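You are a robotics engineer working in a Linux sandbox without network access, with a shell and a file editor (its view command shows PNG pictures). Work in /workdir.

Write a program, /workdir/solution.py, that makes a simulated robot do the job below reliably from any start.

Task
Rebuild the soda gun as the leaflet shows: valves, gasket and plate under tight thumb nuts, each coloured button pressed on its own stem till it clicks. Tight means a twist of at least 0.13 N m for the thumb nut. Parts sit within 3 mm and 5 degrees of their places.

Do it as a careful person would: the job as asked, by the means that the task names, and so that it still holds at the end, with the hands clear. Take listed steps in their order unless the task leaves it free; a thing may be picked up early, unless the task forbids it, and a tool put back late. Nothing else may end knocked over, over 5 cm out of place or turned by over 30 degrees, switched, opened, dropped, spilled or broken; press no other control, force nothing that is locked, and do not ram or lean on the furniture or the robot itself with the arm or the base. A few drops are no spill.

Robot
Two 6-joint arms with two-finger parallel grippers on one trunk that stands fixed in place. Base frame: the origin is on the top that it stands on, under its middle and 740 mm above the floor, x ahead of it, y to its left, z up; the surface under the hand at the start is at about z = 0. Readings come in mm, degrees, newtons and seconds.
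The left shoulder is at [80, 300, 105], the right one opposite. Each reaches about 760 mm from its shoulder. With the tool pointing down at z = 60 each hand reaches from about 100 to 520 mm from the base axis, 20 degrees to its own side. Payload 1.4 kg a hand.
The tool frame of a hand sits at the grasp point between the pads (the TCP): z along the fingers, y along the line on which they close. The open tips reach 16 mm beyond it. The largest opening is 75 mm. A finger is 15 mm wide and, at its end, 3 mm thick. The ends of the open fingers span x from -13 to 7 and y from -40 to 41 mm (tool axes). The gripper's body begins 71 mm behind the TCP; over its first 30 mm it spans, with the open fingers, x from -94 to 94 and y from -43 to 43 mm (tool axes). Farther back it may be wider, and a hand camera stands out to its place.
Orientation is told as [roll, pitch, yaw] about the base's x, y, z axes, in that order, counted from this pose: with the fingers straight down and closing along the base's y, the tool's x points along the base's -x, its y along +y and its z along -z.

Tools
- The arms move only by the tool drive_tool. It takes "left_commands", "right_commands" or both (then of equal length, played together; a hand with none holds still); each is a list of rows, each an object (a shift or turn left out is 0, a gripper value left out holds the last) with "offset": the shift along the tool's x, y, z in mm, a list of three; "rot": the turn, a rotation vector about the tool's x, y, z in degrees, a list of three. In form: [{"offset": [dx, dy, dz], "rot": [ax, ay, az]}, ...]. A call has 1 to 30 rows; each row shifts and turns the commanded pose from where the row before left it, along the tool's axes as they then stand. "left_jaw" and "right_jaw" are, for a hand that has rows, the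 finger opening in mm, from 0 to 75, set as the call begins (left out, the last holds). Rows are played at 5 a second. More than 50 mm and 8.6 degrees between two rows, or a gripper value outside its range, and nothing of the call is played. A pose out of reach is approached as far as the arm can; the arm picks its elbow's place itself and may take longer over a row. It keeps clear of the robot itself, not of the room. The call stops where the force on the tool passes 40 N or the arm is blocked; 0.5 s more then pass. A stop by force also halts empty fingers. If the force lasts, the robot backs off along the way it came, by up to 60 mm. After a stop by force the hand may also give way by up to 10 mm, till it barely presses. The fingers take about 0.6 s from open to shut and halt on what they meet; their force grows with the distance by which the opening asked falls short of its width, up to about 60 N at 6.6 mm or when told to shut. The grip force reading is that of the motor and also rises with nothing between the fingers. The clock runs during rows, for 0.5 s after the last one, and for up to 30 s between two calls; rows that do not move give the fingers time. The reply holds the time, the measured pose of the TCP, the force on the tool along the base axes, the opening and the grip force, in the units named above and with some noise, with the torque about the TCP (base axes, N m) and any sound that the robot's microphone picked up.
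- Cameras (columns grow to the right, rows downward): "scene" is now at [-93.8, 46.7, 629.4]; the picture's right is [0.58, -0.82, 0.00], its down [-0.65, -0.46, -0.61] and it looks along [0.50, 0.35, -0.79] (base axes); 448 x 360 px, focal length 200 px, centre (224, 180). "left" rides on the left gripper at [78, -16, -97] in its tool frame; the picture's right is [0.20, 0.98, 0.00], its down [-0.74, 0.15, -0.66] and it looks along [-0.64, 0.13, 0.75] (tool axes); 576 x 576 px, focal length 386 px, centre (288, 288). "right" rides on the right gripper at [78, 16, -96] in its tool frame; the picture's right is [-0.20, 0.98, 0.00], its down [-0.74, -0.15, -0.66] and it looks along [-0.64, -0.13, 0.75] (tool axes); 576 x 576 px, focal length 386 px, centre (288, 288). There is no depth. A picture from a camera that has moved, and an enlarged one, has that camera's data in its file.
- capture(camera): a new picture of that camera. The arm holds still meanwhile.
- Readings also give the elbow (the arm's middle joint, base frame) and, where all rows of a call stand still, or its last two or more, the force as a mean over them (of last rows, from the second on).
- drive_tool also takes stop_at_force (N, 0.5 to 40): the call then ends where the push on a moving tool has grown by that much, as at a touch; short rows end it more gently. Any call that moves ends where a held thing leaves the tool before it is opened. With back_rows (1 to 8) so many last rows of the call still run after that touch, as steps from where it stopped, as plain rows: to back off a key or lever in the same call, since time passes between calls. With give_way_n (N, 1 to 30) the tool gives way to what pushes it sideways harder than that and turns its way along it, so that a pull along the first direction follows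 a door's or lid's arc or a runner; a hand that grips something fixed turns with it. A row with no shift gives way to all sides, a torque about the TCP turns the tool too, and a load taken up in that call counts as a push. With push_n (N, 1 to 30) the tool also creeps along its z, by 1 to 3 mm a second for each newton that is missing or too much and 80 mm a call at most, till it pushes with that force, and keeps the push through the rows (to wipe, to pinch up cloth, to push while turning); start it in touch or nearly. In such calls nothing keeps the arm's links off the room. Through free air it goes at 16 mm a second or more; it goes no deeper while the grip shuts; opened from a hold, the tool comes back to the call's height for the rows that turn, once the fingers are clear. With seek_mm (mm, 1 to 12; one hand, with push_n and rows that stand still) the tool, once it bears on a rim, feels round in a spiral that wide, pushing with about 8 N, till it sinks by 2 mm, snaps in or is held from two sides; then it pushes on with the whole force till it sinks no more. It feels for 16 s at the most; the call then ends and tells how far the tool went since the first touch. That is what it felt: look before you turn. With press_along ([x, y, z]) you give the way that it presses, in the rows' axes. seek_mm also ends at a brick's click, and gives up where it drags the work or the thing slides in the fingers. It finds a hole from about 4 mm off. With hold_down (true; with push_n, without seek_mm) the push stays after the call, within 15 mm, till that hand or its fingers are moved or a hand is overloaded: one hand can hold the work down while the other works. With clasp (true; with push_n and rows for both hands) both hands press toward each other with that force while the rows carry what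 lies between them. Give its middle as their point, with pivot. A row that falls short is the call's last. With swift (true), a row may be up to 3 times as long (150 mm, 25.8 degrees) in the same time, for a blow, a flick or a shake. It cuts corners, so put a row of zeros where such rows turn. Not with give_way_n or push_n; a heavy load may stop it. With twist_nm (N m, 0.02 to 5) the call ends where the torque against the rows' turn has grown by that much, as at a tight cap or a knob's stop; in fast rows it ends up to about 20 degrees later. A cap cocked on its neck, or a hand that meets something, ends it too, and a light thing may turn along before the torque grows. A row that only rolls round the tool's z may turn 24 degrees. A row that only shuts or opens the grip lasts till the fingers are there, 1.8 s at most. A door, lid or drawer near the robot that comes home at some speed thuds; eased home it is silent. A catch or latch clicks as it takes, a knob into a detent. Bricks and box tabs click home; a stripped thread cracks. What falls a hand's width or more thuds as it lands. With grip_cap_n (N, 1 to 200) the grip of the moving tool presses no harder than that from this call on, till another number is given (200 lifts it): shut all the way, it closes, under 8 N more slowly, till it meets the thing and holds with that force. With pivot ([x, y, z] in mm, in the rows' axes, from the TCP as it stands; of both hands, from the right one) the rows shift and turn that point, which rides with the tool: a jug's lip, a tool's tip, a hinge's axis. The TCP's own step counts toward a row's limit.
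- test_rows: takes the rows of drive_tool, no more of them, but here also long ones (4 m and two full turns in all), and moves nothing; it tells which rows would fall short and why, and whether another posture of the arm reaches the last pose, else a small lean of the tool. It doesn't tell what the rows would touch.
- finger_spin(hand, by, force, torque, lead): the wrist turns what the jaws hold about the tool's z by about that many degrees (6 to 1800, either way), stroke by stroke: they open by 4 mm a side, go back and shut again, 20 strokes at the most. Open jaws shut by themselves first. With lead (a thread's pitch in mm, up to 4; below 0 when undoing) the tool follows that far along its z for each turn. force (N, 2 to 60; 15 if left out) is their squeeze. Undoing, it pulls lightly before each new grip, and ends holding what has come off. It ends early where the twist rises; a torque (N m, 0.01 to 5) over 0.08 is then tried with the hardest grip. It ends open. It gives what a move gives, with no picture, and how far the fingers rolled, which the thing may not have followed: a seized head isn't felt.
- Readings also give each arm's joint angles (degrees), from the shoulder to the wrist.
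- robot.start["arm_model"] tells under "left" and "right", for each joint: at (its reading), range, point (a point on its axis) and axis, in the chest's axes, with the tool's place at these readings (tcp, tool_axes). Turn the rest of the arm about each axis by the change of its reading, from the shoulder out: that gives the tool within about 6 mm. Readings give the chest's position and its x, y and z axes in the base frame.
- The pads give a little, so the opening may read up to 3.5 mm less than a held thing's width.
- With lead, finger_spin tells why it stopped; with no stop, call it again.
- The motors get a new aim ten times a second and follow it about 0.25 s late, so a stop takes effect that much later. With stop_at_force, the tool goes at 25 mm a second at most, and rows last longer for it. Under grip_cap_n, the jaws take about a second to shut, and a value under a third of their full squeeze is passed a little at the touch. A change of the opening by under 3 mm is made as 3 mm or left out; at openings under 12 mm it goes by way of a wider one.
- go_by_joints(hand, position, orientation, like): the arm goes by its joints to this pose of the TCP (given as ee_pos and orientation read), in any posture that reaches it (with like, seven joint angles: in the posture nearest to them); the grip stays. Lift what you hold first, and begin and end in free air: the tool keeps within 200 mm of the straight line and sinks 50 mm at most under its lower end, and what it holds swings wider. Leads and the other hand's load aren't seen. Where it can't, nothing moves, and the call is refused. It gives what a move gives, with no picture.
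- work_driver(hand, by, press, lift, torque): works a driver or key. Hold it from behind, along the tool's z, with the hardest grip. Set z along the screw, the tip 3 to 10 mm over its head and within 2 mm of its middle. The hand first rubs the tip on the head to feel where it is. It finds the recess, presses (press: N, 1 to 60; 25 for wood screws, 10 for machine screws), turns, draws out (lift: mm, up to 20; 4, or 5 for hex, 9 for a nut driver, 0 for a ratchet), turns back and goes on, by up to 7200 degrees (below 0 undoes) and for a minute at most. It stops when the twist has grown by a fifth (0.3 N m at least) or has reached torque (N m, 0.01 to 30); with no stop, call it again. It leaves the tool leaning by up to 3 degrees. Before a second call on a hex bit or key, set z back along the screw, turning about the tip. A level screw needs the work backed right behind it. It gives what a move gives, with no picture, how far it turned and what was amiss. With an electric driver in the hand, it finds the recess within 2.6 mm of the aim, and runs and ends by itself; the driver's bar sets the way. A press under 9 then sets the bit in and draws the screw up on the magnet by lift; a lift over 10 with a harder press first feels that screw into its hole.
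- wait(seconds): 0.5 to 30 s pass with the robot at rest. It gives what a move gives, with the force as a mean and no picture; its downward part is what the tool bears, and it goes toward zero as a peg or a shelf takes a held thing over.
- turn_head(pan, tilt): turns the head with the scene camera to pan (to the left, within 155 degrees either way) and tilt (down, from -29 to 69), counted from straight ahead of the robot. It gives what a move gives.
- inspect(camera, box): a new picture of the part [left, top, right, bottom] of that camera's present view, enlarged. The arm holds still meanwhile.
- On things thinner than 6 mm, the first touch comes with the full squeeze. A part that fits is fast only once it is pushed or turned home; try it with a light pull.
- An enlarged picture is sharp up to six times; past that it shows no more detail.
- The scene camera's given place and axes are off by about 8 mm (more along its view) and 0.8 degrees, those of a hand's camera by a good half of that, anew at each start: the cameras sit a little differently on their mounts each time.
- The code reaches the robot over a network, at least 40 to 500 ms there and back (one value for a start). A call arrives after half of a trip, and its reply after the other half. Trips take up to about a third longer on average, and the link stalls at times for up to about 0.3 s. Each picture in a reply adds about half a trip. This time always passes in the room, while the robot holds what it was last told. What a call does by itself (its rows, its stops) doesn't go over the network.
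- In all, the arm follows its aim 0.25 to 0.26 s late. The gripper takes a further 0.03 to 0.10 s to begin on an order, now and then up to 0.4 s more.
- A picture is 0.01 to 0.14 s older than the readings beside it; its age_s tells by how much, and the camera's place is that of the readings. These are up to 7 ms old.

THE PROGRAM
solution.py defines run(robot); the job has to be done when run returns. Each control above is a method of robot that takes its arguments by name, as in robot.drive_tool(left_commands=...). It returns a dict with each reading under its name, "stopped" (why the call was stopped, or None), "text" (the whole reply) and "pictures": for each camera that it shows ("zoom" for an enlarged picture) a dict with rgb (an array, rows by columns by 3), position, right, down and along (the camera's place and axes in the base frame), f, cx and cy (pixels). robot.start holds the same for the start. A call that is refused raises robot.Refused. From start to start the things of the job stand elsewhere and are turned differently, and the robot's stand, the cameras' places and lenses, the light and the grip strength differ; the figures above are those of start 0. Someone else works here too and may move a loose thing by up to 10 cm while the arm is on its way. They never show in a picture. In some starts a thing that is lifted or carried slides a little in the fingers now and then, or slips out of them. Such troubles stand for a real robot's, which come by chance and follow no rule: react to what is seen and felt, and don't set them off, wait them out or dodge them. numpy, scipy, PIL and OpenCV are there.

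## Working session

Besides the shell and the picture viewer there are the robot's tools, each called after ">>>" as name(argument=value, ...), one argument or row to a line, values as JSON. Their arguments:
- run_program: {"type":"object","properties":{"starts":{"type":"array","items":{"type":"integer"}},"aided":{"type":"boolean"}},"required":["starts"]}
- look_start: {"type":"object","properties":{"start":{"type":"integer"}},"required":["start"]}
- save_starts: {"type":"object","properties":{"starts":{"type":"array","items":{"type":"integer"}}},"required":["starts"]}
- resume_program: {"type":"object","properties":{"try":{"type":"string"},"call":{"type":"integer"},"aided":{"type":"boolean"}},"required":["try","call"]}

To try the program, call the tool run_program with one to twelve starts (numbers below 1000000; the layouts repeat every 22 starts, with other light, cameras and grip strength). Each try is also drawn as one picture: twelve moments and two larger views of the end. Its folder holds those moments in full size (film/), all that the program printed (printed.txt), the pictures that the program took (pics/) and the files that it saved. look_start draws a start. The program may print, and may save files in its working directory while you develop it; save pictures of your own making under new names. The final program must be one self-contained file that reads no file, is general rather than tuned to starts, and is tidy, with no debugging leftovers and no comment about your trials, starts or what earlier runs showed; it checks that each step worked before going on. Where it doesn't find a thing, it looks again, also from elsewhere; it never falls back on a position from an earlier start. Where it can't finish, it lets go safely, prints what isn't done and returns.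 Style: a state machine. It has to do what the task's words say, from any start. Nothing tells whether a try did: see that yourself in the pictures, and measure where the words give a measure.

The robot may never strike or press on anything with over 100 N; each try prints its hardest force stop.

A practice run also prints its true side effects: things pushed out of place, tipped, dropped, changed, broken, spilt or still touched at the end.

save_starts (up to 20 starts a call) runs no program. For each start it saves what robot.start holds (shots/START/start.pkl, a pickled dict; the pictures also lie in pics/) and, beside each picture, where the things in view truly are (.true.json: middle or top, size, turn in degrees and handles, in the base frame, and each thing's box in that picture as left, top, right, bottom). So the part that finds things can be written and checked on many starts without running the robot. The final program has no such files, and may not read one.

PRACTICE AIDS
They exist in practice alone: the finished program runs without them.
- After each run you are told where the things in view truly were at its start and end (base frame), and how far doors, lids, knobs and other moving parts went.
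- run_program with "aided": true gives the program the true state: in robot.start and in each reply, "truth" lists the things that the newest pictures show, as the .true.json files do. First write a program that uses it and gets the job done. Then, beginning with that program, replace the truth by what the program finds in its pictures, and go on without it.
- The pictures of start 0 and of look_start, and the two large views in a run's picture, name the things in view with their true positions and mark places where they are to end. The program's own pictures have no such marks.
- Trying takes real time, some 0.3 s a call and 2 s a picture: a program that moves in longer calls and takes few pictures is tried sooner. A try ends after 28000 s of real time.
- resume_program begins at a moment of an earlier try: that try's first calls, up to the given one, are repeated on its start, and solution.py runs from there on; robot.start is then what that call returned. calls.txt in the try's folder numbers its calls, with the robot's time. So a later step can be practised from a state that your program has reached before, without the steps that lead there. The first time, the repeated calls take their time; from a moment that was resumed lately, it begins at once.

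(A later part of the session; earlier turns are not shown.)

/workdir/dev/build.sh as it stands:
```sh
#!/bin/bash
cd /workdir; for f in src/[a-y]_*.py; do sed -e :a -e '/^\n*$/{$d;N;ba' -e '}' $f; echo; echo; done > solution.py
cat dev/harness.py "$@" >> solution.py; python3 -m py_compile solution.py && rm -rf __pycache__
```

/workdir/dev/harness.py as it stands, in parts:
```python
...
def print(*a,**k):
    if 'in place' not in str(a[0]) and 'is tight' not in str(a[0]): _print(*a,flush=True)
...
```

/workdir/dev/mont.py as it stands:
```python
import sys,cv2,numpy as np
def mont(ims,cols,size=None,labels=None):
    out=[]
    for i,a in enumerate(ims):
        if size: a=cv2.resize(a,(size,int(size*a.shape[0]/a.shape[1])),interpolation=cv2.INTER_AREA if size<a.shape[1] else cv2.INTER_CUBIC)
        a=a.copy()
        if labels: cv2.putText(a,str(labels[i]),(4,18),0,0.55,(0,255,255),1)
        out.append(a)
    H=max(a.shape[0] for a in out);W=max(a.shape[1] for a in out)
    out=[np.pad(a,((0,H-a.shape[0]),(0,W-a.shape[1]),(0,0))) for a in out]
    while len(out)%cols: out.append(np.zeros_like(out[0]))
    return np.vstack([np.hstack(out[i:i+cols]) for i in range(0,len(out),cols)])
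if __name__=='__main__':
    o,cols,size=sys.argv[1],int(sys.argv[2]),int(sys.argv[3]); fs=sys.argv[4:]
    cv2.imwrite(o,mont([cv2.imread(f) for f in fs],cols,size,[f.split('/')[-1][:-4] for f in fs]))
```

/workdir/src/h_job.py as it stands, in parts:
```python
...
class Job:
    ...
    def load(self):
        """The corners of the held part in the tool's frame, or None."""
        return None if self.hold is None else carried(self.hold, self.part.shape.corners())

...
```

View /workdir/out/a.png

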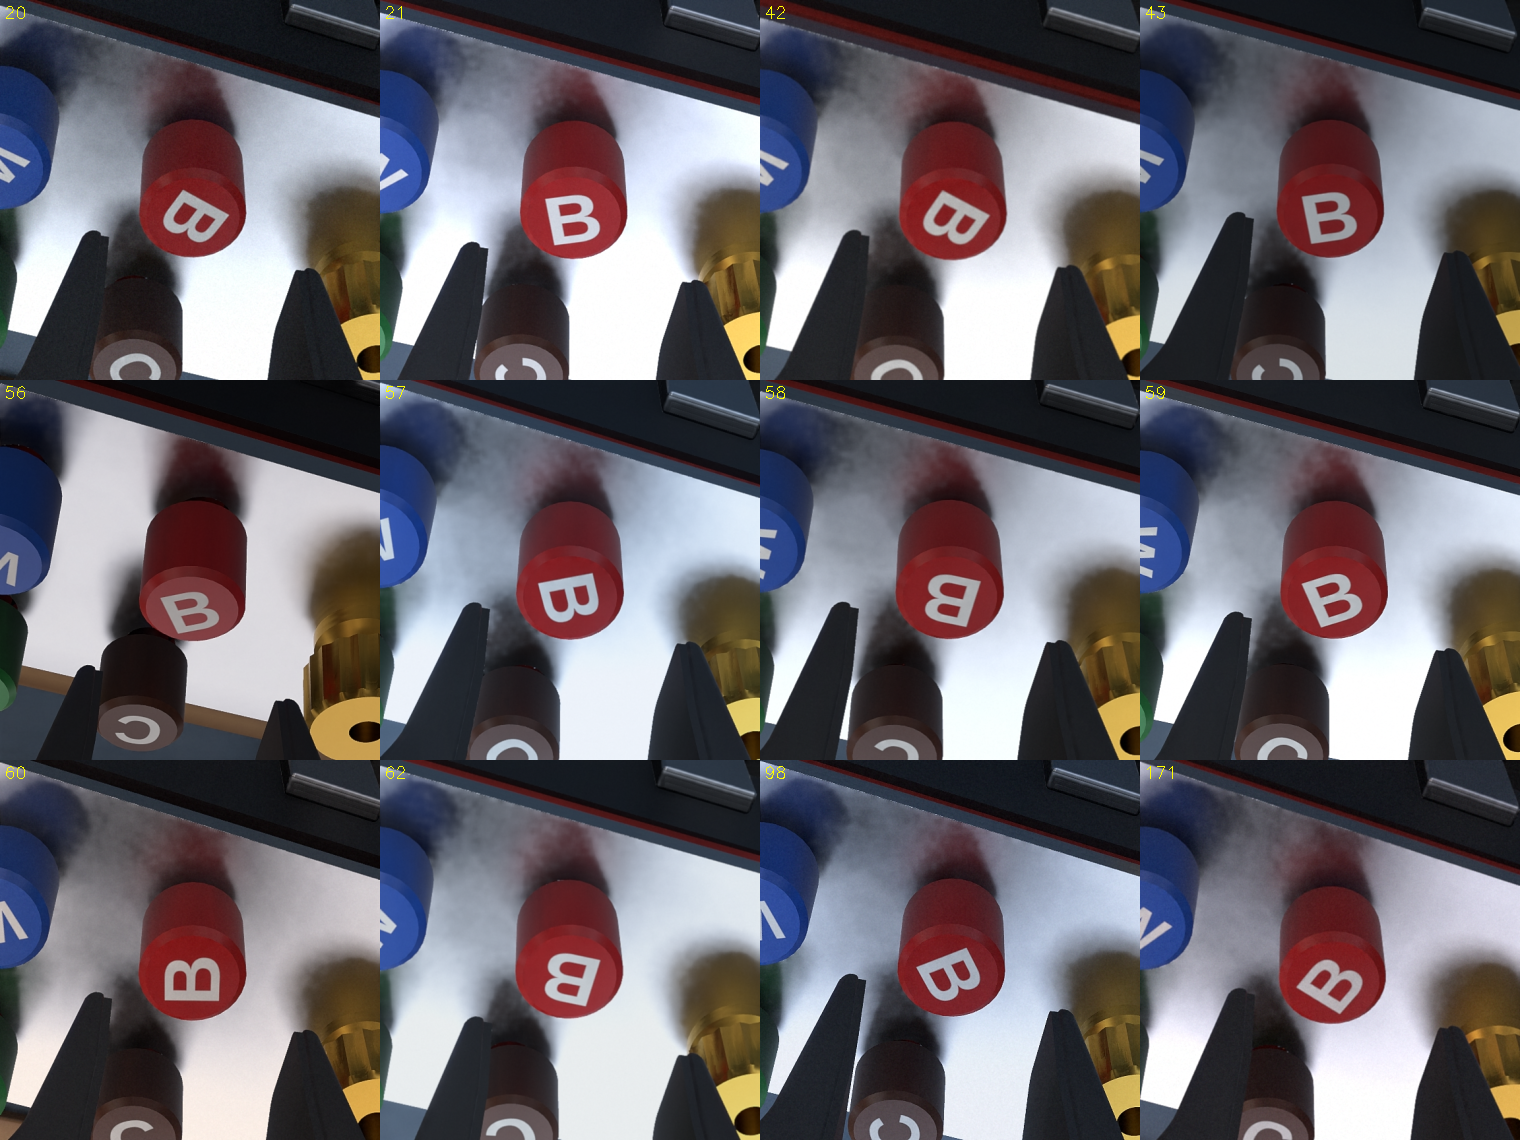

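```bash
cd /workdir; ls; ls out | head -80; ls start0 start0/pics shots | head -60; ls runs | tr '\n' ' ' | cut -c1-1500
```

```text
dev
out
pics
runs
shots
solution.py
src
start0
T.pkl
V.pkl
a.png
b.png
c.pkl
cal_0.pkl
cal_2.pkl
cal_4.pkl
cal_8.pkl
final.py
g0.txt
g1.txt
gauges.pkl
leaf.png
lefts.png
r.pkl
scenes.png
shots:
0
1
10
11
12
13
14
15
16
17
18
19
2
3
4
5
6
7
8
9

start0:
pics

start0/pics:
000_left.json
000_left.png
000_right.json
000_right.png
000_scene.json
000_scene.png
002_start1 003_start0 004_start0 005_start0 006_start0 007_start2 007_start4 007_start8 008_start0 009_start0 009_start1 009_start17 009_start2 009_start4 009_start5 009_start6 009_start8 010_start0 011_start0 012_start10 012_start11 012_start12 012_start13 012_start14 012_start15 012_start16 012_start2 012_start3 012_start6 012_start7 012_start9 013_start17 013_start18 013_start19 014_start17 015_start17 016_start17 017_start0 018_start0 019_start0 020_start0 021_start0 022_start0 023_start0 023_start1 024_start1 024_start10 024_start14 024_start17 024_start2 024_start3 024_start4 024_start5 024_start6 024_start7 024_start8 024_start9 025_start6 026_start6 027_start6 028_start10 028_start11 028_start12 028_start13 028_start14 028_start15 028_start16 028_start17 028_start18 028_start19 028_start2 028_start9 029_start9 030_start10 030_start11 030_start12 030_start13 030_start14 030_start15 030_start16 030_start17 030_start18 030_start19 030_start2 030_start28 031_start10 031_start12 031_start9 032_start22 032_start23 032_start25 032_start26 032_start27 032_start29 032_start30 032_start31 032_start32 032_start33 032_start36 032_start39 033_start24 033_start34 033_start35 033_start37 033_start38 033_start40 033_start41 033_start50 033_start54 033_start61 033_start76 033_start83 034_start105 034_start127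 034_start149 034_start44 034_start45 034_start47 034_start48 034_start49 034_start51 034_start52 034_start53 034_start55 035_start171 035_start20 035_start21 035_start42 035_star
```

```bash
cd /workdir; cat src/d_parts.py | sed -n 1,200p
```

```text
# ------------------------------------------------------------------------------------- parts

@dataclass
class Grip:
    """How a part is held: its width there, the height over its foot, and the force.

    The overhang is how far the fingertips may come down on what the part rests on.
    """
    width: float
    height: float
    force: float
    overhang: float = 0.0


@dataclass(eq=False)
class Shape:
    """A round part: its outline as (radius, height) from the foot up, and the edges that show.

    The clarity is the share of these edges that a picture commonly brings out.
    """
    name: str
    outline: list
    circles: list
    sides: list
    clarity: float = 0.88
    grip: Grip = None

    @property
    def height(self):
        return self.outline[-1][1]

    @property
    def radius(self):
        return max(radius for radius, _ in self.outline)

    @property
    def frame_width(self):
        """How many mm a close picture of it should span."""
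        return 45 + self.height * 0.7

    def corners(self):
        return np.array([radius * heading(angle) + UP * height
                         for radius, height in self.outline for angle in range(0, 360, 30)])

    def flipped(self, pose):
        return pose @ frame(turn([0, 180, 0]), UP * self.height)

    def nearest(self, pose, target):
        """The pose at the target that takes the least turn from this one."""
        axis = np.cross(pose[:3, 2], target[:3, 2])
        swing = unit(axis) * bearing([pose[:3, 2] @ target[:3, 2], length(axis)])
        return frame(turn(swing) @ pose[:3, :3], target[:3, 3])

    def resting(self, middle, level, tilt, yaw=0.0):
        """The pose in which it stands (tilt 0), lies (90) or stands upside down (180) there."""
        rotation = turn(UP * yaw) @ turn([0, tilt, 0])
        height = self.radius if tilt == 90 else self.height / 2
        return frame(rotation, np.r_[middle[:2], level + height] - rotation[:, 2] * self.height / 2)

    def contains(self, points):
        radii, heights = np.transpose(self.outline)
        return length(points[..., :2]) < np.interp(points[..., 2], heights, radii, 0, 0) - 0.12

    def edges(self, pose, eye, spacing):
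        """Points of the edges that are seen from the eye, and the edges' directions there."""
        eye = carried(inverse(pose), eye)
        points, directions = [], []
        for radius, height in self.circles:
            around = np.linspace(0, 2 * np.pi, int(2 * np.pi * radius / spacing) + 4, endpoint=False)
            cos, sin = np.cos(around), np.sin(around)
            points.append(np.c_[radius * cos, radius * sin, np.full(len(around), height)])
            directions.append(np.c_[-sin, cos, 0 * sin])
        for (radius, low, high), side in itertools.product(self.sides, (-1, 1)):
            grazing = np.degrees(np.arccos(radius / max(length(eye[:2]), radius)))
            heights = np.arange(low, high, spacing)
            points.append(radius * heading(bearing(eye) + side * grazing) + heights[:, None] * UP)
            directions.append(np.tile(UP, (len(heights), 1)))
        points, directions = np.concatenate(points), np.concatenate(directions)
        steps = np.array([0.5, 1, 2, 3, 4.5, 6, 8, 11, 14, 18, 23])
        seen = ~self.contains(points[:, None] + unit(eye - points)[:, None] * steps[:, None]).any(1)
        return carried(pose, points[seen]), directions[seen] @ pose[:3, :3].T


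SPOOL = Shape("valve", [(3.3, 0), (4.8, 1.6), (4.8, 19), (3.5, 19.01), (3.5, 35.6), (2.3, 37)],
              [(3.3, -0.3), (4.8, 1.4), (4.95, 4.9), (4.85, 6.35), (4.95, 13.9), (4.85, 15.35), (4.8, 19.05),
               (3.5, 19.2), (3.5, 35.6), (2.3, 37)], [(4.8, 1.6, 19), (3.5, 19, 35.6)],
              0.63, Grip(7, 31, 40))
BUTTON = Shape("button", [(7.5, 0), (7.5, 13), (6.5, 14)],
               [(3.7, 0), (7.5, 0), (7.5, 13), (6.5, 14)], [(7.5, 0, 13)], grip=Grip(15, 10.5, 50))
NUT = Shape("thumb nut", [(8, 0), (8, 3), (7, 5), (7, 7), (10, 8), (10, 19), (9, 20)],
            [(2.8, 0), (8, 0), (8, 3), (9, 20), (2.8, 20)], [(10.1, 8, 19)],
            grip=Grip(20, 15, 40))
ROUND = [SPOOL, BUTTON, NUT]
# What the parts go into or onto, each told from its top.
BORE = Shape("bore", [(0, -0.01), (0, 0)], [(5.3, 0)], [])
HOLE = Shape("hole", [(0, -0.01), (0, 0)], [(4.5, 0)], [])
STEM = Shape("stem", [(3.5, -11), (3.5, -1.4), (2.3, 0)], [(3.5, -1.4), (2.3, 0)], [(3.5, -10, -1.4)], 0.7)
STUD = Shape("stud", [(2.5, -13), (2.5, -1.5), (1.5, 0)], [(2.5, -1.5), (1.5, 0)], [(2.5, -12, -1.5)], 0.7)


@dataclass(eq=False)
class Pattern:
    """Round marks at the places of the bores, which are found and fitted as one thing."""
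    mark: Shape
    height: float = 0.0
    clarity: float = 0.8

    def edges(self, pose, eye, spacing):
        edges = [self.mark.edges(pose @ frame(None, place + UP * self.height), eye, spacing)
                 for place in BORES]
        return tuple(map(np.concatenate, zip(*edges)))


@dataclass(eq=False)
class Sheet(Pattern):
    """The gasket or the plate. Its own y runs along it."""
    name: str = ""
    grip: Grip = None
    frame_width = 150

    def corners(self):
        return surface(box((-28.5, 28.5), (-89, 89), (0, self.height)), 15)

    def nearest(self, pose, target):
        return target @ flat_frame(0, 0, 0 if pose[:3, 0] @ target[:3, 0] > 0 else 180)

    def edges(self, pose, eye, spacing):
        points, directions = super().edges(pose, eye, spacing)
        sides = carried(pose, box((-28.5, 28.5), np.arange(-56, 56, 1.5 * spacing), [self.height]))
        return np.r_[points, sides], np.r_[directions, np.tile(pose[:3, 1], (len(sides), 1))]


GASKET = Sheet(HOLE, 2.5, 0.7, "gasket", Grip(57, 1.2, 15, 5))
PLATE = Sheet(HOLE, 4.0, 0.7, "plate", Grip(57, 2, 45, 5))

# The buttons' hue, saturation and brightness beside the table, and how these vary with the light.
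COLOURS = {"white": ((0, 0.02, 1.65), (200, 0.05, 0.22)), "yellow": ((49, 0.65, 1.6), (5, 0.17, 0.3)),
           "green": ((137, 0.55, 1.0), (15, 0.17, 0.25)), "brown": ((8, 0.28, 0.72), (20, 0.13, 0.13)),
           "purple": ((269, 0.52, 1.17), (9, 0.12, 0.2)), "orange": ((24, 0.74, 1.6), (5, 0.15, 0.22)),
           "blue": ((222, 0.66, 1.35), (7, 0.14, 0.25)), "red": ((357, 0.62, 1.33), (6, 0.16, 0.2))}
TABLE_BLUE = np.array([0.7, 0.83, 1.0])

# The finger's outline, from its tip up: z, the x of its two edges, and its thickness.
FINGER = [(14.5, -5, 5.5, 3), (9, -10, 7, 4), (-2, -19, 7.5, 6), (-13, -30, 7.5, 7.5),
          (-32, -46, 8, 14), (-44, -64, 9, 18), (-55, -94, 10, 21), (-71, -94, 10, 21)]
# Rack, wrist and camera, in the tool's frame.
HAND_BLOCKS = [box((-94, 13), (-45, 45), (-101, -71)), box((-82, -6), (-38, 38), (-240, -101)),
               box((58, 112), (-42, 12), (-135, -108)), box((72, 96), (-40, 10), (-108, -83))]


def hand_pieces(opening):
    """The corners of the hand's convex pieces, in the tool's frame."""
    pieces = list(HAND_BLOCKS)
    for side, ends in itertools.product((-1, 1), zip(FINGER, FINGER[1:])):
        pieces.append(np.array([[x, side * (opening / 2 + y), z] for z, far, near, thickness in ends
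                                for x in (far, near) for y in (0, thickness)]))
    return pieces


def surface(corners, spacing):
    """Points on the faces of a piece with eight corners."""
    grid = corners.reshape(2, 2, 2, 3)
    for axis in range(3):
        ends = np.moveaxis(grid, axis, 0)
        grid = np.linspace(*ends, int(np.ceil(length(ends[1] - ends[0]).max() / spacing)) + 1, axis=axis)
    outer = np.ones(grid.shape[:3], bool)
    outer[1:-1, 1:-1, 1:-1] = False
    return grid[outer]


@cache
def hand_points(opening):
    """Points all over the hand, and the room that each of them should have."""
    points = np.concatenate([surface(piece, 2.5 + length(piece.mean(axis=0)) / 13)
                             for piece in hand_pieces(opening)])
    return points, 0.4 + length(points - [0, 0, 8]) / 25


def paint(view, pieces, margin):
    """The pixels that convex pieces cover, with a margin in mm."""
    mask = np.zeros(view.rgb.shape[:2], np.uint8)
    for corners in pieces:
        ends = np.array(list(itertools.combinations(corners, 2)))
        points = np.linspace(ends[:, 0], ends[:, 1], 12).reshape(-1, 3)
        points = points[(points - view.eye) @ view.camera[:3, 2] > 15]
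        if len(points) > 2:
            hull = cv2.convexHull(np.clip(view.pixels(points), -2e4, 2e4).astype(np.int32))
            cv2.fillConvexPoly(mask, hull, 1)
            cv2.polylines(mask, [hull], True, 1, int(2 * margin * view.scale(points).min()) + 1)
    return mask > 0


def agreement(layers, normals):
    """How well the picture's edges agree with these normals, for each trial of the last axes."""
    doubled = np.c_[normals[:, 0] ** 2 - normals[:, 1] ** 2, 2 * normals.prod(axis=1)]
    weights = length(doubled)
    return (np.tensordot(doubled.astype(np.float32), layers[:, :2], 2)
            / np.maximum(np.tensordot(weights, layers[:, 2], 1),
                         max(0.7 * weights.sum(), 0.2 * len(weights))))
```

View /workdir/out/leaf.png

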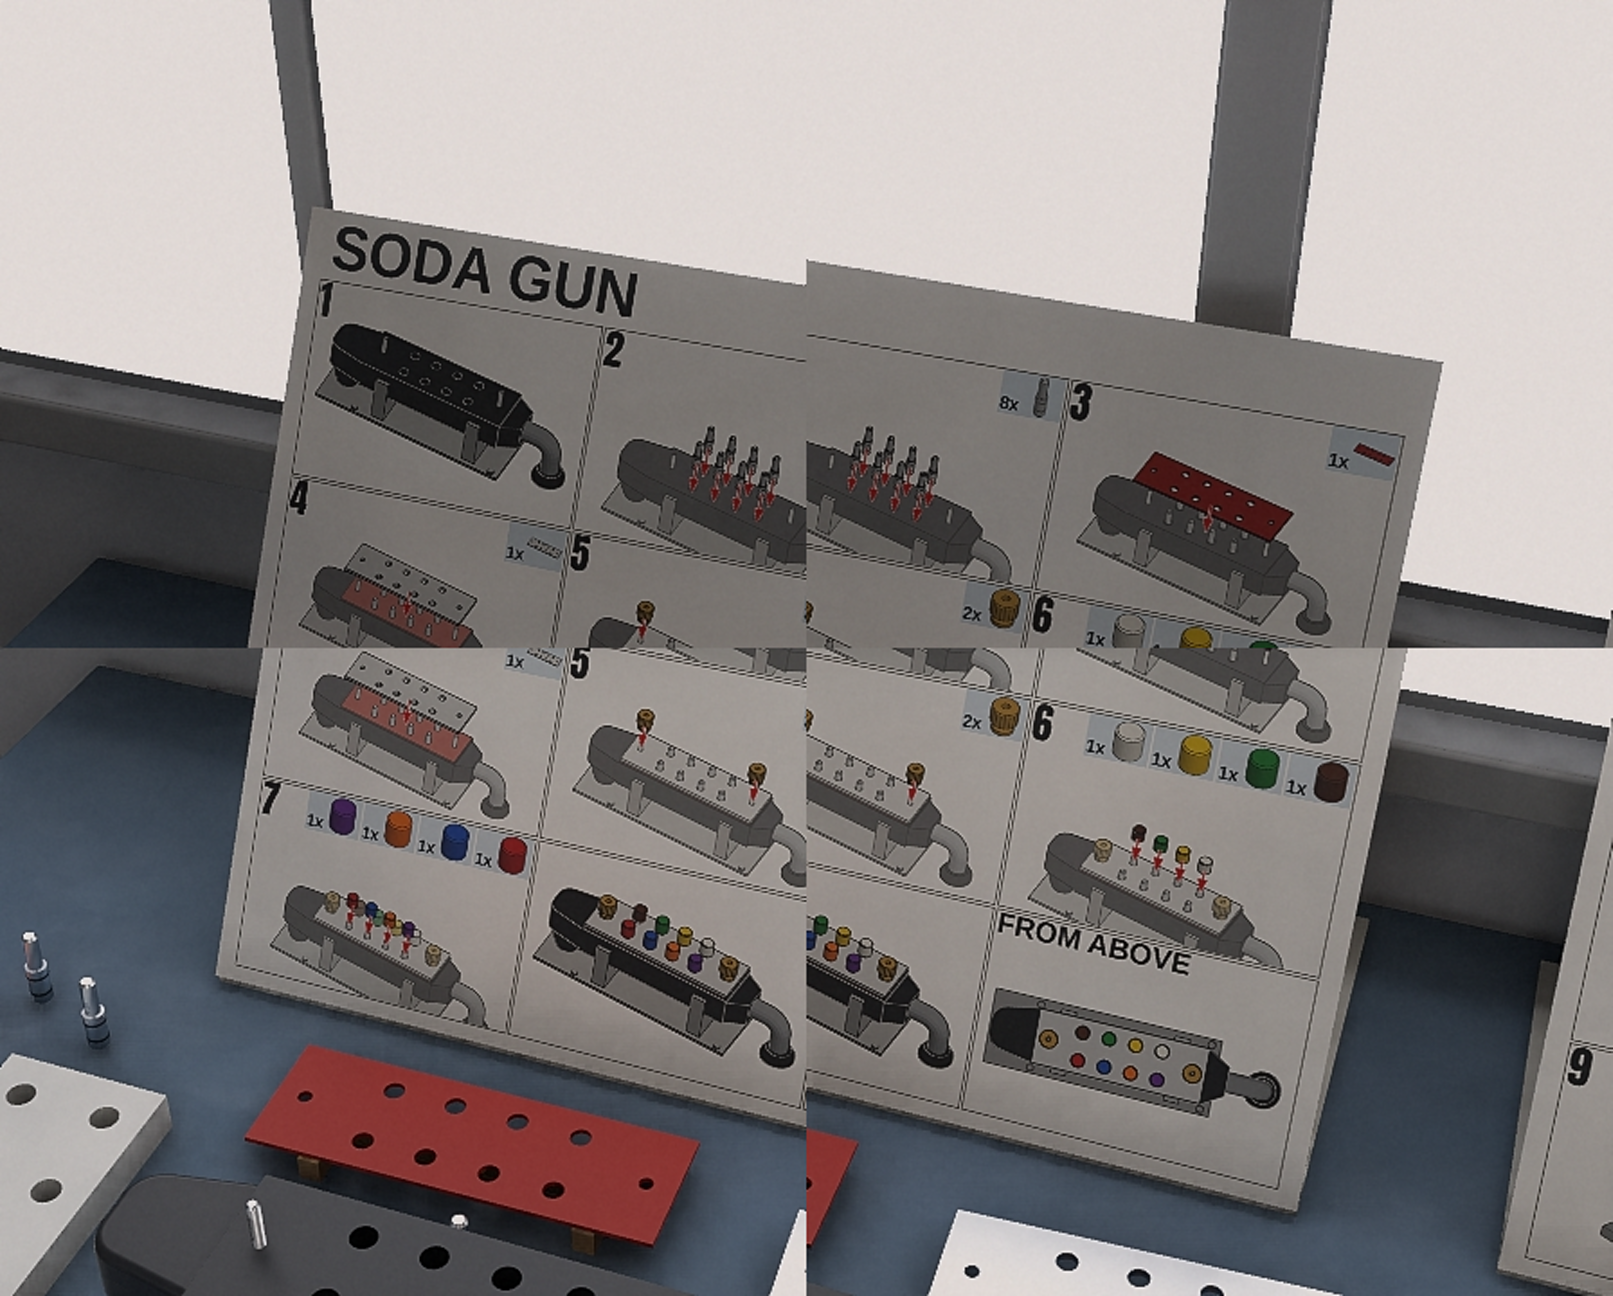

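View /workdir/start0/pics/000_left.png

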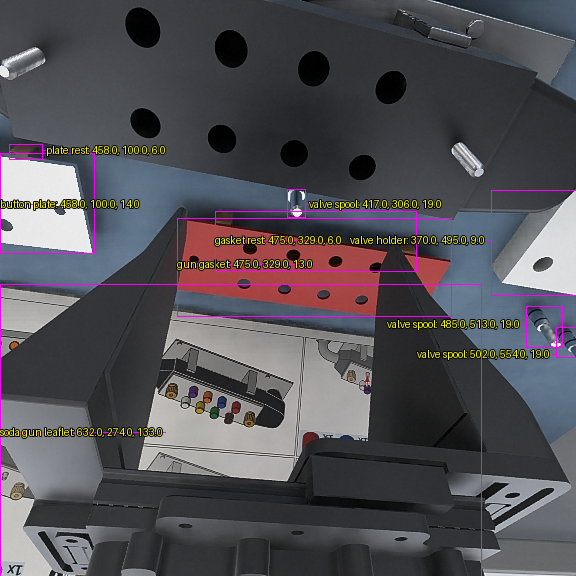

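```bash
cd /workdir; ls shots/0 shots/0/pics; python3 -c "
import json,glob
for f in glob.glob('shots/0/pics/*left*.true.json'):
    d=json.load(open(f)); print(type(d)); 
    for t in (d if isinstance(d,list) else d.get('things',d)): print(str(t)[:300])
" | head -20
```

```text
shots/0:
pics
start.pkl

shots/0/pics:
000_left.json
000_left.png
000_left.true.json
000_right.json
000_right.png
000_right.true.json
000_scene.json
000_scene.png
000_scene.true.json
<class 'dict'>
{'name': 'valve spool', 'centre': [417.0, 306.0, 19.0], 'size': [10.0, 10.0, 37.0], 'yaw': 62.0, 'tilt': 0, 'foot_top_z': [0.0, 37.0], 'box': [287, 189, 305, 217]}
{'name': 'valve spool', 'centre': [502.0, 554.0, 19.0], 'size': [10.0, 10.0, 37.0], 'yaw': 111.0, 'tilt': 0, 'foot_top_z': [0.0, 37.0], 'box': [556, 327, 576, 357]}
{'name': 'valve spool', 'centre': [485.0, 513.0, 19.0], 'size': [10.0, 10.0, 37.0], 'yaw': -64.0, 'tilt': 0, 'foot_top_z': [0.0, 37.0], 'box': [526, 306, 562, 347]}
{'name': 'gun gasket', 'centre': [475.0, 329.0, 13.0], 'size': [178.0, 57.0, 2.0], 'yaw': -89.0, 'tilt': 0, 'foot_top_z': [12.0, 15.0], 'box': [177, 218, 451, 316]}
{'name': 'button plate', 'centre': [458.0, 100.0, 14.0], 'size': [178.0, 57.0, 4.0], 'yaw': -87.0, 'tilt': 0, 'foot_top_z': [12.0, 16.0], 'box': [0, 153, 94, 253]}
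{'name': 'thumb nut', 'centre': [218.0, 182.0, 10.0], 'size': [21.0, 21.0, 20.0], 'yaw': 172.0, 'tilt': 0, 'foot_top_z': [0.0, 20.0]}
{'name': 'bar torch', 'centre': [398.0, -389.0, 54.0], 'size': [50.0, 33.0, 108.0], 'yaw': -30.0, 'tilt': 0, 'foot_top_z': [0.0, 108.0]}
{'name': 'snuffer lid', 'centre': [475.0, -245.0, 35.0], 'size': [51.0, 51.0, 70.0], 'yaw': -90.0, 'tilt': 0, 'foot_top_z': [0.0, 70.0]}
{'name': 'serving slate', 'centre': [360.0, -225.0, 9.0], 'size': [180.0, 105.0, 18.0], 'yaw': -90.0, 'tilt': 0, 'foot_top_z': [0.0, 18.0]}
{'name': 'gasket rest', 'centre': [475.0, 329.0, 6.0], 'size': [130.0, 60.0, 12.0], 'yaw': -89.0, 'tilt': 0, 'foot_top_z': [0.0, 12.0], 'box': [215, 211, 416, 271]}
{'name': 'brass chimney', 'centre': [255.0, -255.0, 14.0], 'size': [38.0, 38.0, 28.0], 'yaw': -90.0, 'tilt': 0, 'foot_top_z': [0.0, 28.0]}
{'name': 'valve holder', 'centre': [370.0, 495.0, 9.0], 'size': [75.0, 165.0, 18.0], 'yaw': -90.0, 'tilt': 0, 'foot_top_z': [0.0, 18.0], 'box': [491, 190, 576, 295]}
{'name': 'rim seal', 'centre': [255.0, -155.0, 6.0], 'size': [69.0, 69.0, 11.0], 'yaw': -90.0, 'tilt': 0, 'foot_top_z': [0.0, 11.0]}
{'name': 'soda gun leaflet', 'centre': [632.0, 274.0, 133.0], 'size': [420.0, 193.0, 265.0], 'yaw': -90.0, 'tilt': 0, 'foot_top_z': [0.0, 265.0], 'box': [0, 284, 481, 576]}
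{'name': 'smoke top', 'centre': [475.0, -105.0, 18.0], 'size': [88.0, 88.0, 36.0], 'yaw': -90.0, 'tilt': 0, 'foot_top_z': [0.0, 36.0]}
{'name': 'plate rest', 'centre': [458.0, 100.0, 6.0], 'size': [130.0, 60.0, 12.0], 'yaw': -87.0, 'tilt': 0, 'foot_top_z': [0.0, 12.0], 'box': [9, 144, 42, 159]}
```

```bash
cd /workdir; sed -n '735,876p' runs/035_start43/calls.txt | awk '{printf "%s:%s:%s ", $1,$2,substr($4,1,4)}'; echo; ls runs/035_start43/pics | grep png | sort -n | tail -22 | tr '\n' ' '; cat runs/035_start43/pics/910_left.json
```

```text
735:1258.2:test 736:1258.7:test 737:1260.5:test 738:1261.5:test 739:1261.7:test 740:1262.2:test 741:1262.9:test 742:1264.1:test 743:1264.5:test 744:1264.7:test 745:1266.0:test 746:1266.2:test 747:1266.5:test 748:1266.8:test 749:1268.0:test 750:1268.2:test 751:1268.7:test 752:1268.9:test 753:1269.5:test 754:1269.7:test 755:1271.0:test 756:1271.3:test 757:1273.3:test 758:1274.3:test 759:1274.9:test 760:1276.8:test 761:1277.2:test 762:1277.6:test 763:1278.9:test 764:1279.3:test 765:1279.7:test 766:1281.0:test 767:1281.5:test 768:1281.8:test 769:1282.4:test 770:1283.8:test 771:1284.0:test 772:1284.5:test 773:1285.0:test 774:1285.3:test 775:1285.8:test 776:1285.9:test 777:1289.7:driv 778:1289.9:capt 779:1290.1:insp 780:1291.9:driv 781:1293.3:driv 782:1294.1:driv 783:1295.3:driv 784:1296.7:driv 785:1298.8:driv 786:1302.4:driv 787:1302.5:capt 788:1305.0:insp 789:1308.6:test 790:1308.8:test 791:1311.8:driv 792:1311.9:capt 793:1312.2:insp 794:1314.0:driv 795:1315.0:driv 796:1316.4:driv 797:1317.2:driv 798:1318.5:driv 799:1319.7:driv 800:1321.5:driv 801:1322.6:test 802:1322.8:test 803:1325.4:driv 804:1325.5:capt 805:1325.8:insp 806:1327.6:driv 807:1328.8:driv 808:1330.0:driv 809:1331.2:driv 810:1333.3:driv 811:1335.3:test 812:1335.4:test 813:1336.3:test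 814:1336.4:test 815:1337.4:test 816:1338.7:test 817:1339.3:test 818:1339.4:test 819:1340.0:test 820:1340.8:test 821:1341.2:test 822:1341.4:test 823:1341.9:test 824:1342.0:test 825:1342.2:test 826:1345.2:driv 827:1345.3:capt 828:1345.6:insp 829:1347.4:driv 830:1348.8:driv 831:1351.0:driv 832:1353.1:driv 833:1353.2:test 834:1356.9:driv 835:1357.0:insp 836:1357.7:insp 837:1359.4:driv 838:1360.4:driv 839:1361.5:driv 840:1362.5:driv 841:1363.5:driv 842:1366.3:driv 843:1367.8:driv 844:1369.4:driv 845:1370.9:driv 846:1372.7:driv 847:1374.2:driv 848:1374.3:insp 849:1374.6:test 850:1378.7:driv 851:1378.8:capt 852:1379.1:insp 853:1380.8:driv 854:1382.3:driv 855:1384.5:driv 856:1386.6:driv 857:1386.9:test 858:1391.2:driv 859:1391.3:insp 860:1391.9:insp 861:1393.5:driv 862:1394.5:driv 863:1395.5:driv 864:1396.5:driv 865:1397.6:driv 866:1398.7:driv 867:1399.7:driv 868:1400.7:driv 869:1401.8:driv 870:1404.6:driv 871:1406.0:driv 872:1407.4:driv 873:1408.9:driv 874:1410.3:driv 875:1410.4:insp 876:1412.6:driv 
749_zoom.png 760_zoom.png 761_zoom.png 774_zoom.png 836_left.png 837_zoom.png 845_left.png 846_zoom.png 851_left.png 852_zoom.png 863_left.png 864_zoom.png 886_left.png 887_zoom.png 894_zoom.png 895_zoom.png 907_zoom.png 910_left.png 911_zoom.png 919_zoom.png 920_zoom.png 935_zoom.png {"position": [128.3, 150.2, 161.6], "right": [0.7185, 0.694, -0.0462], "down": [0.5377, -0.512, 0.6699], "along": [0.4413, -0.5061, -0.741], "f": 385.7, "cx": 288.0, "cy": 288.0, "age_s": 0.106}
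```

```bash
cd /workdir/runs/035_start43/pics; python3 ../../../dev/mont.py ../../../out/a.png 4 400 836_left.png 837_zoom.png 845_left.png 846_zoom.png 851_left.png 852_zoom.png 863_left.png 864_zoom.png 886_left.png 887_zoom.png; for f in 836 845 851 863 886; do cat ${f}_left.json; echo; done
```

```text
{"position": [67.9, 388.9, 172.2], "right": [0.1004, 0.9861, -0.1321], "down": [0.8469, -0.015, 0.5316], "along": [0.5222, -0.1652, -0.8367], "f": 385.7, "cx": 288.0, "cy": 288.0, "age_s": 0.088}
{"position": [122.4, 338.8, 232.2], "right": [-0.7781, 0.6277, -0.0237], "down": [0.4517, 0.5853, 0.6734], "along": [0.4366, 0.5132, -0.7389], "f": 385.7, "cx": 288.0, "cy": 288.0, "age_s": 0.089}
{"position": [140.5, 302.0, 171.4], "right": [-0.9949, -0.1005, -0.0011], "down": [-0.0839, 0.8238, 0.5606], "along": [-0.0554, 0.5579, -0.8281], "f": 385.7, "cx": 288.0, "cy": 288.0, "age_s": 0.104}
{"position": [140.9, 301.8, 171.6], "right": [-0.9952, -0.0978, 0.001], "down": [-0.0803, 0.8236, 0.5614], "along": [-0.0557, 0.5587, -0.8275], "f": 385.7, "cx": 288.0, "cy": 288.0, "age_s": 0.096}
{"position": [140.5, 294.5, 168.8], "right": [-0.971, 0.1746, 0.1637], "down": [0.2377, 0.783, 0.5749], "along": [-0.0278, 0.597, -0.8018], "f": 385.7, "cx": 288.0, "cy": 288.0, "age_s": 0.105}
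```

View /workdir/out/a.png

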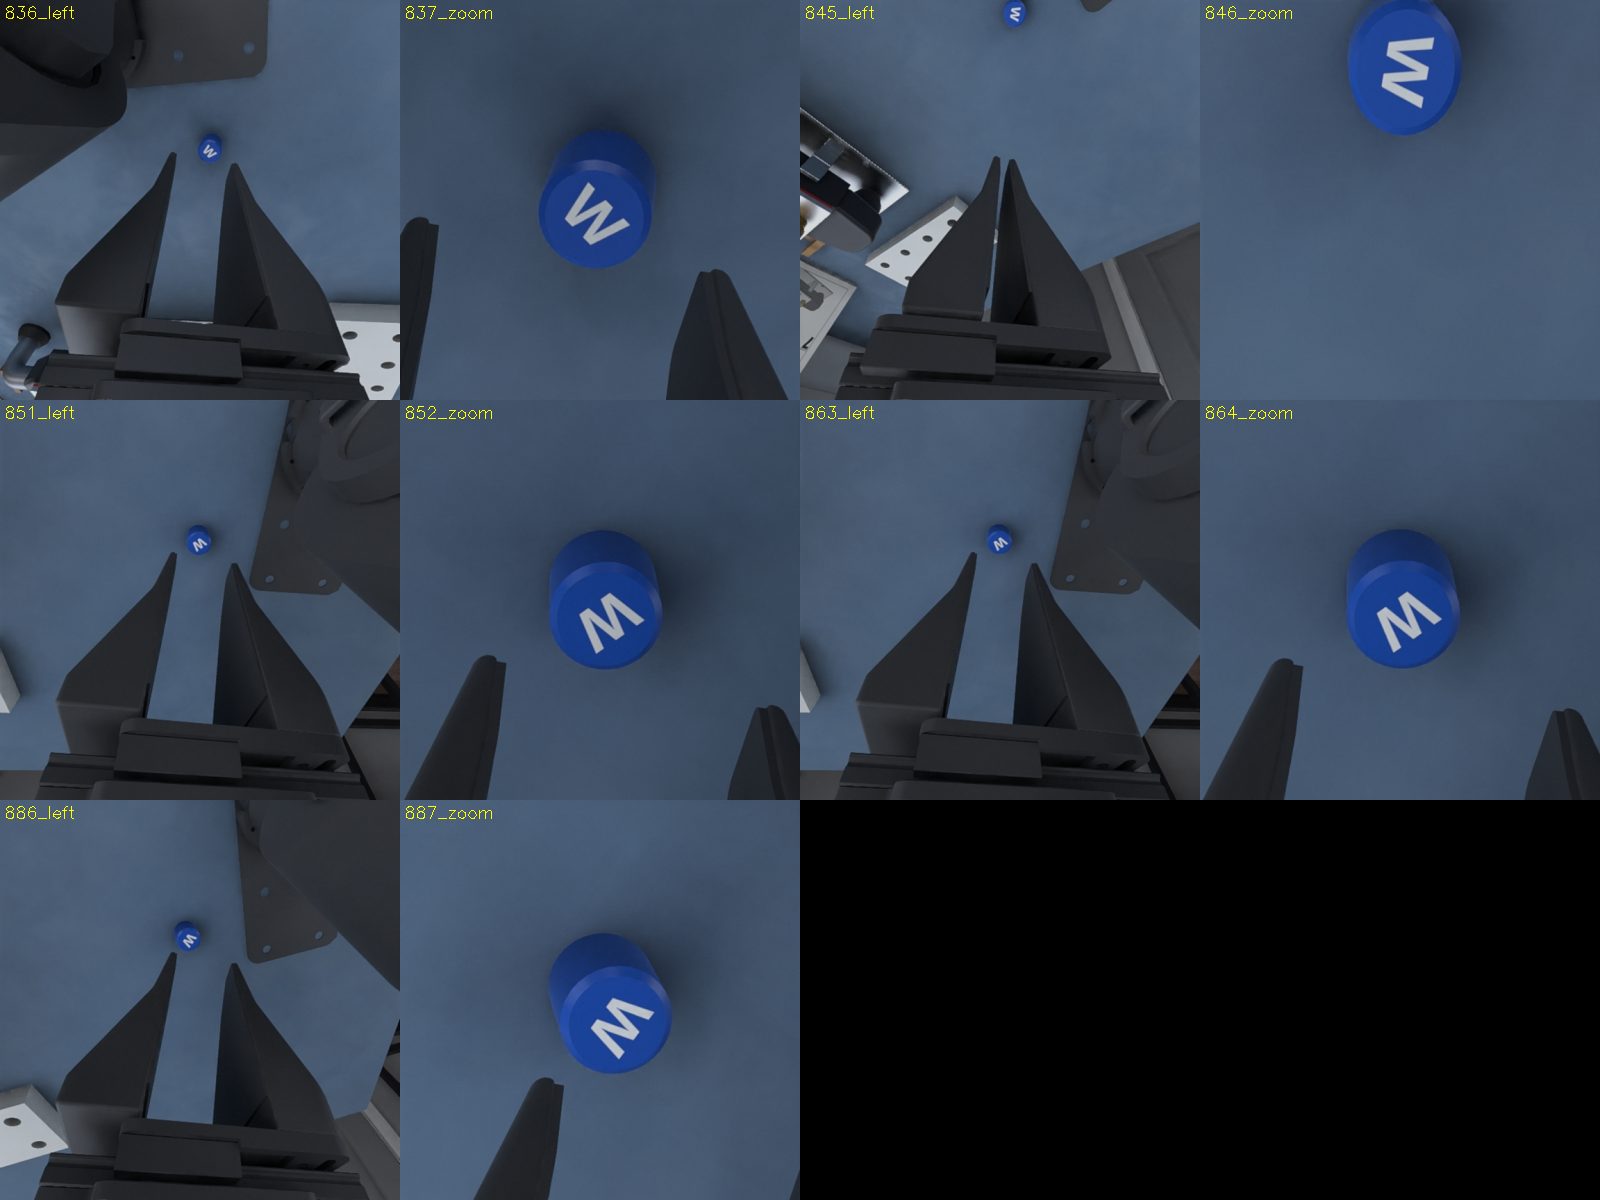

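```bash
cd /workdir; cp solution.py out/final_035.py; cp -r src out/src_035; dev/build.sh; cat src/e_bench.py
```

```text
# ------------------------------------------------------------------------------------- bench

# Places to look over the table from: azimuth and radius from the arm's foot, height, and the
# hand's turn and pitch.
LOOKOUTS = [(0, 220, 145, 0, 0), (0, 290, 145, 0, 0), (-25, 290, 135, 0, 0), (-55, 280, 135, 0, 0),
            (-70, 200, 135, 0, 0), (-40, 160, 135, 0, 0), (-28, 150, 135, -90, 0), (0, 150, 135, -90, 0),
            (0, 150, 135, 0, 0), (0, 150, 135, 90, 0), (28, 150, 135, 90, 0), (45, 160, 135, 0, 0),
            (75, 220, 135, 0, 0), (60, 320, 135, 0, 0), (45, 270, 135, 0, 0), (20, 270, 135, 0, 0),
            (22, 370, 135, 0, 0), (44, 400, 135, 0, -10), (27, 450, 140, 0, -12), (8, 400, 135, 0, -10),
            (-14, 400, 135, 0, -10), (-34, 400, 135, 0, -10), (-15, 370, 135, -80, 0), (15, 370, 135, -90, 0),
            (-8, 370, 135, 90, 0), (-5, 320, 215, 0, -20)]
HOME = (0, 190, 150, 0, 0)

# The gun in its cradle, from the table under the middle of its bores. Its head points along y.
CRADLE = loft((-100, 40, 0, 3), (140, 40, 0, 3))
GUN_BODY = loft((-92, 30, 25, 66), (92, 30, 25, 66))
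GUN_HEAD = loft((92, 27, 25, 64), (126, 21.5, 35, 64), (136, 13, 38, 64))
GUN_FITTINGS = [loft((-92, 27, 25, 64), (-108, 17, 30, 60)),
                loft((-108, 11, 38, 60), (-145, 11, 0, 58), (-160, 11, 0, 40)),
                loft((-167, 8, 0, 6), (-157, 18, 0, 6), (-141, 18, 0, 6), (-131, 8, 0, 6)),
                box((-35, 35), (54, 71), (0, 55)), box((-35, 35), (-71, -54), (0, 55)),
                box((-2.5, 2.5), (73.5, 78.5), (66, 86)), box((-2.5, 2.5), (-78.5, -73.5), (66, 86))]
# The room that is left to the things of the neighbouring workplace, in the same frame.
NEIGHBOURS = [box((-135, -45), (-700, -288), (0, 88)), box((-45, 62), (-700, -288), (0, 45)),
              box((-45, 400), (-700, -338), (0, 60))]
# What the gasket or the plate lies on at first, from the table under its middle.
REST = [box((-30, 30), (55, 65), (0, 12)), box((-30, 30), (-65, -55), (0, 12)),
        box((-6, 6), (-55, 55), (0, 12))]
HOLDER = box((-37.5, 37.5), (-82.5, 82.5), (0, 18))
ARM_BASE = np.r_[box((-100, 37), (-102, 102), (0, 12)), box((-100, 37), (-42, 42), [68])]

# The leaflet's steps: kind, shape and place of each part, the heights of its foot where it comes
# to rest and where it first meets the gun, and what it meets there.
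BUTTON_BORES = {"white": 3, "yellow": 2, "green": 1, "brown": 0,
                "purple": 7, "orange": 6, "blue": 5, "red": 4}
LEAFLET = ([("valve", SPOOL, bore, 46.3, 66, BORE) for bore in BORES]
           + [("gasket", GASKET, 0, 66, 86, None), ("plate", PLATE, 0, 68.5, 86, None)]
           + [("thumb nut", NUT, stud, 77.3, 86, STUD) for stud in STUDS]
           + [(f"{colour} button", BUTTON, BORES[k], 76.5, 83.4, STEM) for colour, k in BUTTON_BORES.items()])
NUT_TRAVEL = 4.9


class Bench:
    """What stands on the table, as far as the hand camera has seen it."""

    def __init__(self, hand):
        self.hand, self.arm = hand, hand.arm
        cover = np.r_[BORES, STUDS]
        self.gun = Panel("gun", BORES, 5.3, 66.0, 0.06)
        self.holder = Panel("holder", hole_grid(40, 42), 5.8, 18.0, 0.15)
        self.covers = {sheet: Panel(sheet.name, cover, 4.0, 12 + sheet.height, 0.15)
                       for sheet in (GASKET, PLATE)}
        self.parts, self.seats, self.fixtures, self.ledges = [], [], [], []
        self.table_colour = None

    def lookout(self, azimuth, radius, height, spin, pitch):
        point = self.arm.foot + heading(azimuth) * radius + UP * height
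        return self.arm.within_reach(tool_pose(point, azimuth + spin, pitch))

    def facing(self, point, spin, pitch, distance=66):
        """A pose from which the point is seen a little beyond the fingertips."""
        pose = tool_pose(point, self.arm.azimuth(point) + spin, pitch)
        return shifted(pose, -pose[:3, :3] @ [22, -5, distance])

    def calibrate(self):
        """Looks over the table and calibrates the arm. Returns the pictures."""
        hand, views, sightings, tips = self.hand, [], [], {-1: [], 1: []}
        panels = [self.gun, *self.covers.values()]

        def look_from(pose):
            wanted = [side for side in tips if len(tips[side]) < 2]
            self.travel(pose, left_jaw=75 if wanted else 4)
            view = hand.look()
            views.append(view)
            for panel in panels:
                pairs = panel.discover([view], 7)
                if pairs:
                    panel.pose = pose_from(pairs)
                    sightings.append(panel.sighting(view, pairs))
            for side in wanted:
                place = fingertip_place(side, hand.opening)
                points = carried(view.tool, place + [[8, 0, 8], [-8, 0, -12]])
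                if bluer(*sample(cv2.blur(view.rgb, (5, 5)), view.pixels(points))):
                    zoom = hand.look(carried(hand.pose, place), 40)
                    pixel = fingertip(zoom, side)
                    if pixel is not None:
                        tips[side].append((place, zoom.sights(pixel)))

        for place in LOOKOUTS:
            look_from(self.lookout(*place))
        glimpse = max((self.gun.discover([view], 5) for view in views), key=len)
        if not glimpse:
            raise Trouble("the gun is not to be seen")
        middle = pose_from(glimpse)[:3, 3]
        for spin, pitch in ((-100, 0), (-55, 12), (0, -28), (0, 0), (55, 12), (100, -10)):
            look_from(self.arm.within_reach(self.facing(middle, spin, pitch)))
        if self.gun.pose is None:
            raise Trouble("the gun's bores are not to be made out")
        for _ in range(2):
            calibrate(self.arm, sightings, tips[-1] + tips[1])
            for view in views:
                view.place(self.arm)
            sightings = [panel.sighting(view, panel.recognise(view))
                         for view, panel in itertools.product(views, panels)
                         if panel.pose is not None and len(panel.recognise(view)) >= 3]
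        pairs = self.holder.discover(views, 5, 0.04)
        self.holder.pose = pose_from(pairs) if pairs else None
        return views

    def at_gun(self, points):
        """Points that are told from the table under the gun's middle."""
        return carried(self.gun.footing, points)

    def bare(self, view, points):
        """For points of the table: whether the picture shows the bare table there."""
        colours = sample(cv2.blur(view.rgb, (3, 3)), view.pixels(points))
        like_table = length(tint(colours) - tint(self.table_colour)) < 0.11
        return like_table & (colours[..., 2] > 30) & view.inside(view.pixels(points))

    def furnish(self, views):
        """Sets up the obstacles, the sheets and the seats."""
        colours = np.concatenate([view.rgb[:300:8, ::8].reshape(-1, 3) for view in views])
        warmth = tint(colours)[:, 0]
        self.table_colour = np.median(colours[warmth < np.percentile(warmth, 40)], axis=0)
        self.ledges = [Solid(self.at_gun(corners)) for corners in (CRADLE, GUN_BODY, GUN_HEAD)]
        self.fixtures = [Solid(self.at_gun(corners)) for corners in GUN_FITTINGS + NEIGHBOURS]
        self.fixtures += [Solid(self.arm.foot + ARM_BASE), self.leaflet(views)]
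        if self.holder.pose is not None:
            self.ledges.append(Solid(carried(self.holder.footing, HOLDER)))
        for sheet, panel in self.covers.items():
            if panel.pose is not None:
                self.parts.append(Part(sheet, shifted(panel.pose, -UP * sheet.height)))
                self.fixtures += [Solid(carried(panel.footing, corners)) for corners in REST]
        self.seats = [Seat(kind, shape, self.gun.footing @ frame(None, place + UP * rest), rim - rest, mark)
                      for kind, shape, place, rest, rim, mark in LEAFLET]

    def leaflet(self, views):
        """The leaning leaflet behind the gun: it stands where no picture shows the bare table."""
        ahead, aside = np.arange(140, 230, 2.0), np.arange(-60, 360, 4.0)
        points = self.at_gun(box(ahead, aside, [0]))
        bare = np.any([self.bare(view, points) & (view.scale(points) > 1.1) for view in views], axis=0)
        bare = ndimage.binary_opening(bare.reshape(len(ahead), -1), np.ones((2, 2)))
        end = aside[np.argmax(np.cumsum(0.25 - bare[ahead > 190].mean(axis=0)))] + 6
        rows = bare[:, (aside < end - 15) & (aside > end - 300)].mean(axis=1)
        foot = ahead[np.argmax(np.cumsum(rows - 0.12))] - 4
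        return Solid(self.at_gun(np.r_[box((foot, foot + 200), (-750, end), [0]),
                                       box([foot + 193], (-750, end), [265])]))

    def supports(self):
        """The things with a flat top that a part can rest on."""
        return self.ledges + [part.solid for part in self.parts if part.shape not in ROUND]

    def solids(self, without=None):
        return self.fixtures + self.ledges + [part.solid for part in self.parts if part is not without]

    def sockets(self):
        """A part for each free hole, stem and stud that one could stand in or on."""
        stage = next(seat.shape for seat in self.seats if not seat.done)
        parts = [Part(stage, seat.pose) for seat in self.seats if seat.shape is stage and not seat.done]
        if self.holder.pose is not None and stage is SPOOL:
            parts += [Part(SPOOL, frame(None, hole - 12.5 * UP))
                      for hole in carried(self.holder.pose, self.holder.holes)]
        return parts

    def fitted(self, part):
        return any(seat.done and seat.bears(part) for seat in self.seats)

    def surplus(self, kind):
        """Whether more parts seem to be of that kind than the leaflet shows."""
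        return sum(part.kind == kind for part in self.parts) > sum(seat.kind == kind for seat in self.seats)

    def parts_for(self, seat):
        """The parts that can go on a seat, the most promising first."""
        parts = [part for part in self.parts if part.kind == seat.kind and not any(
            other.bears(part) for other in self.seats if other is not seat and other.kind == seat.kind)]
        return sorted(parts, key=lambda part: (
            not seat.bears(part), part.attempts, part.tilt > 20, -part.score))

    def admit(self, part):
        """Enters a part in the list, in place of whatever was thought to be there."""
        def same(other):
            if part.shape in ROUND and other.shape in ROUND:
                return length(other.middle - part.middle) < 9.5 and not self.fitted(other)
            return other.shape is part.shape

        self.parts = [other for other in self.parts if not same(other)] + [part]

    def forget(self, part):
        self.parts = [other for other in self.parts if other is not part]

    def room(self, pose, opening, solids, load=None):
        """How much more than it needs the hand has around it, with the points of what it holds."""
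        points, margins = hand_points(round(opening))
        if load is not None:
            points, margins = np.r_[points, load], np.r_[margins, np.full(len(load), 1.0)]
        points = carried(pose, points)
        return min(clearance(solids, points, margins), (points[:, 2] - margins).min() + 0.5)

    def route(self, start, goal, load=None, height=130):
        """The joint angles on the way up, across and down, high enough to clear everything."""
        hand, arm, solids = self.hand, self.arm, self.solids()

        def raised(pose, level):
            rise, outward = max(level - pose[2, 3], 0), heading(arm.azimuth(pose[:3, 3]))
            cramped = 165 - (pose[:3, 3] - arm.foot) @ outward
            shift = UP * rise + outward * np.clip(cramped, 0, 2 * max(pose[2, 3] + rise - 80, 0))
            return arm.within_reach(shifted(pose, shift * (rise > 0)))

        def climb(pose, level):
            count = int(np.ceil(max(level - pose[2, 3], 0) / 25))
            return [hand.joints_for(raised(pose, z)) for z in np.linspace(pose[2, 3], level, count + 1)]

        for level in np.arange(height, 300, 15):
            up, down = climb(start, level), climb(goal, level)[::-1]
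            count = int(np.ceil(np.abs(up[-1] - down[0]).max() / 5))
            across = [raised(arm.true_pose(joints, 0), level)
                      for joints in np.linspace(up[-1], down[0], count + 1)[1:-1]]
            if all(self.room(pose, hand.opening, solids, load) > 9 for pose in across):
                return up[1:] + [hand.joints_for(pose) for pose in across] + down
        raise Trouble("there is no way to a place")

    def travel(self, goal, load=None, **options):
        self.hand.fly(self.route(self.hand.pose, goal, load), **options)
```

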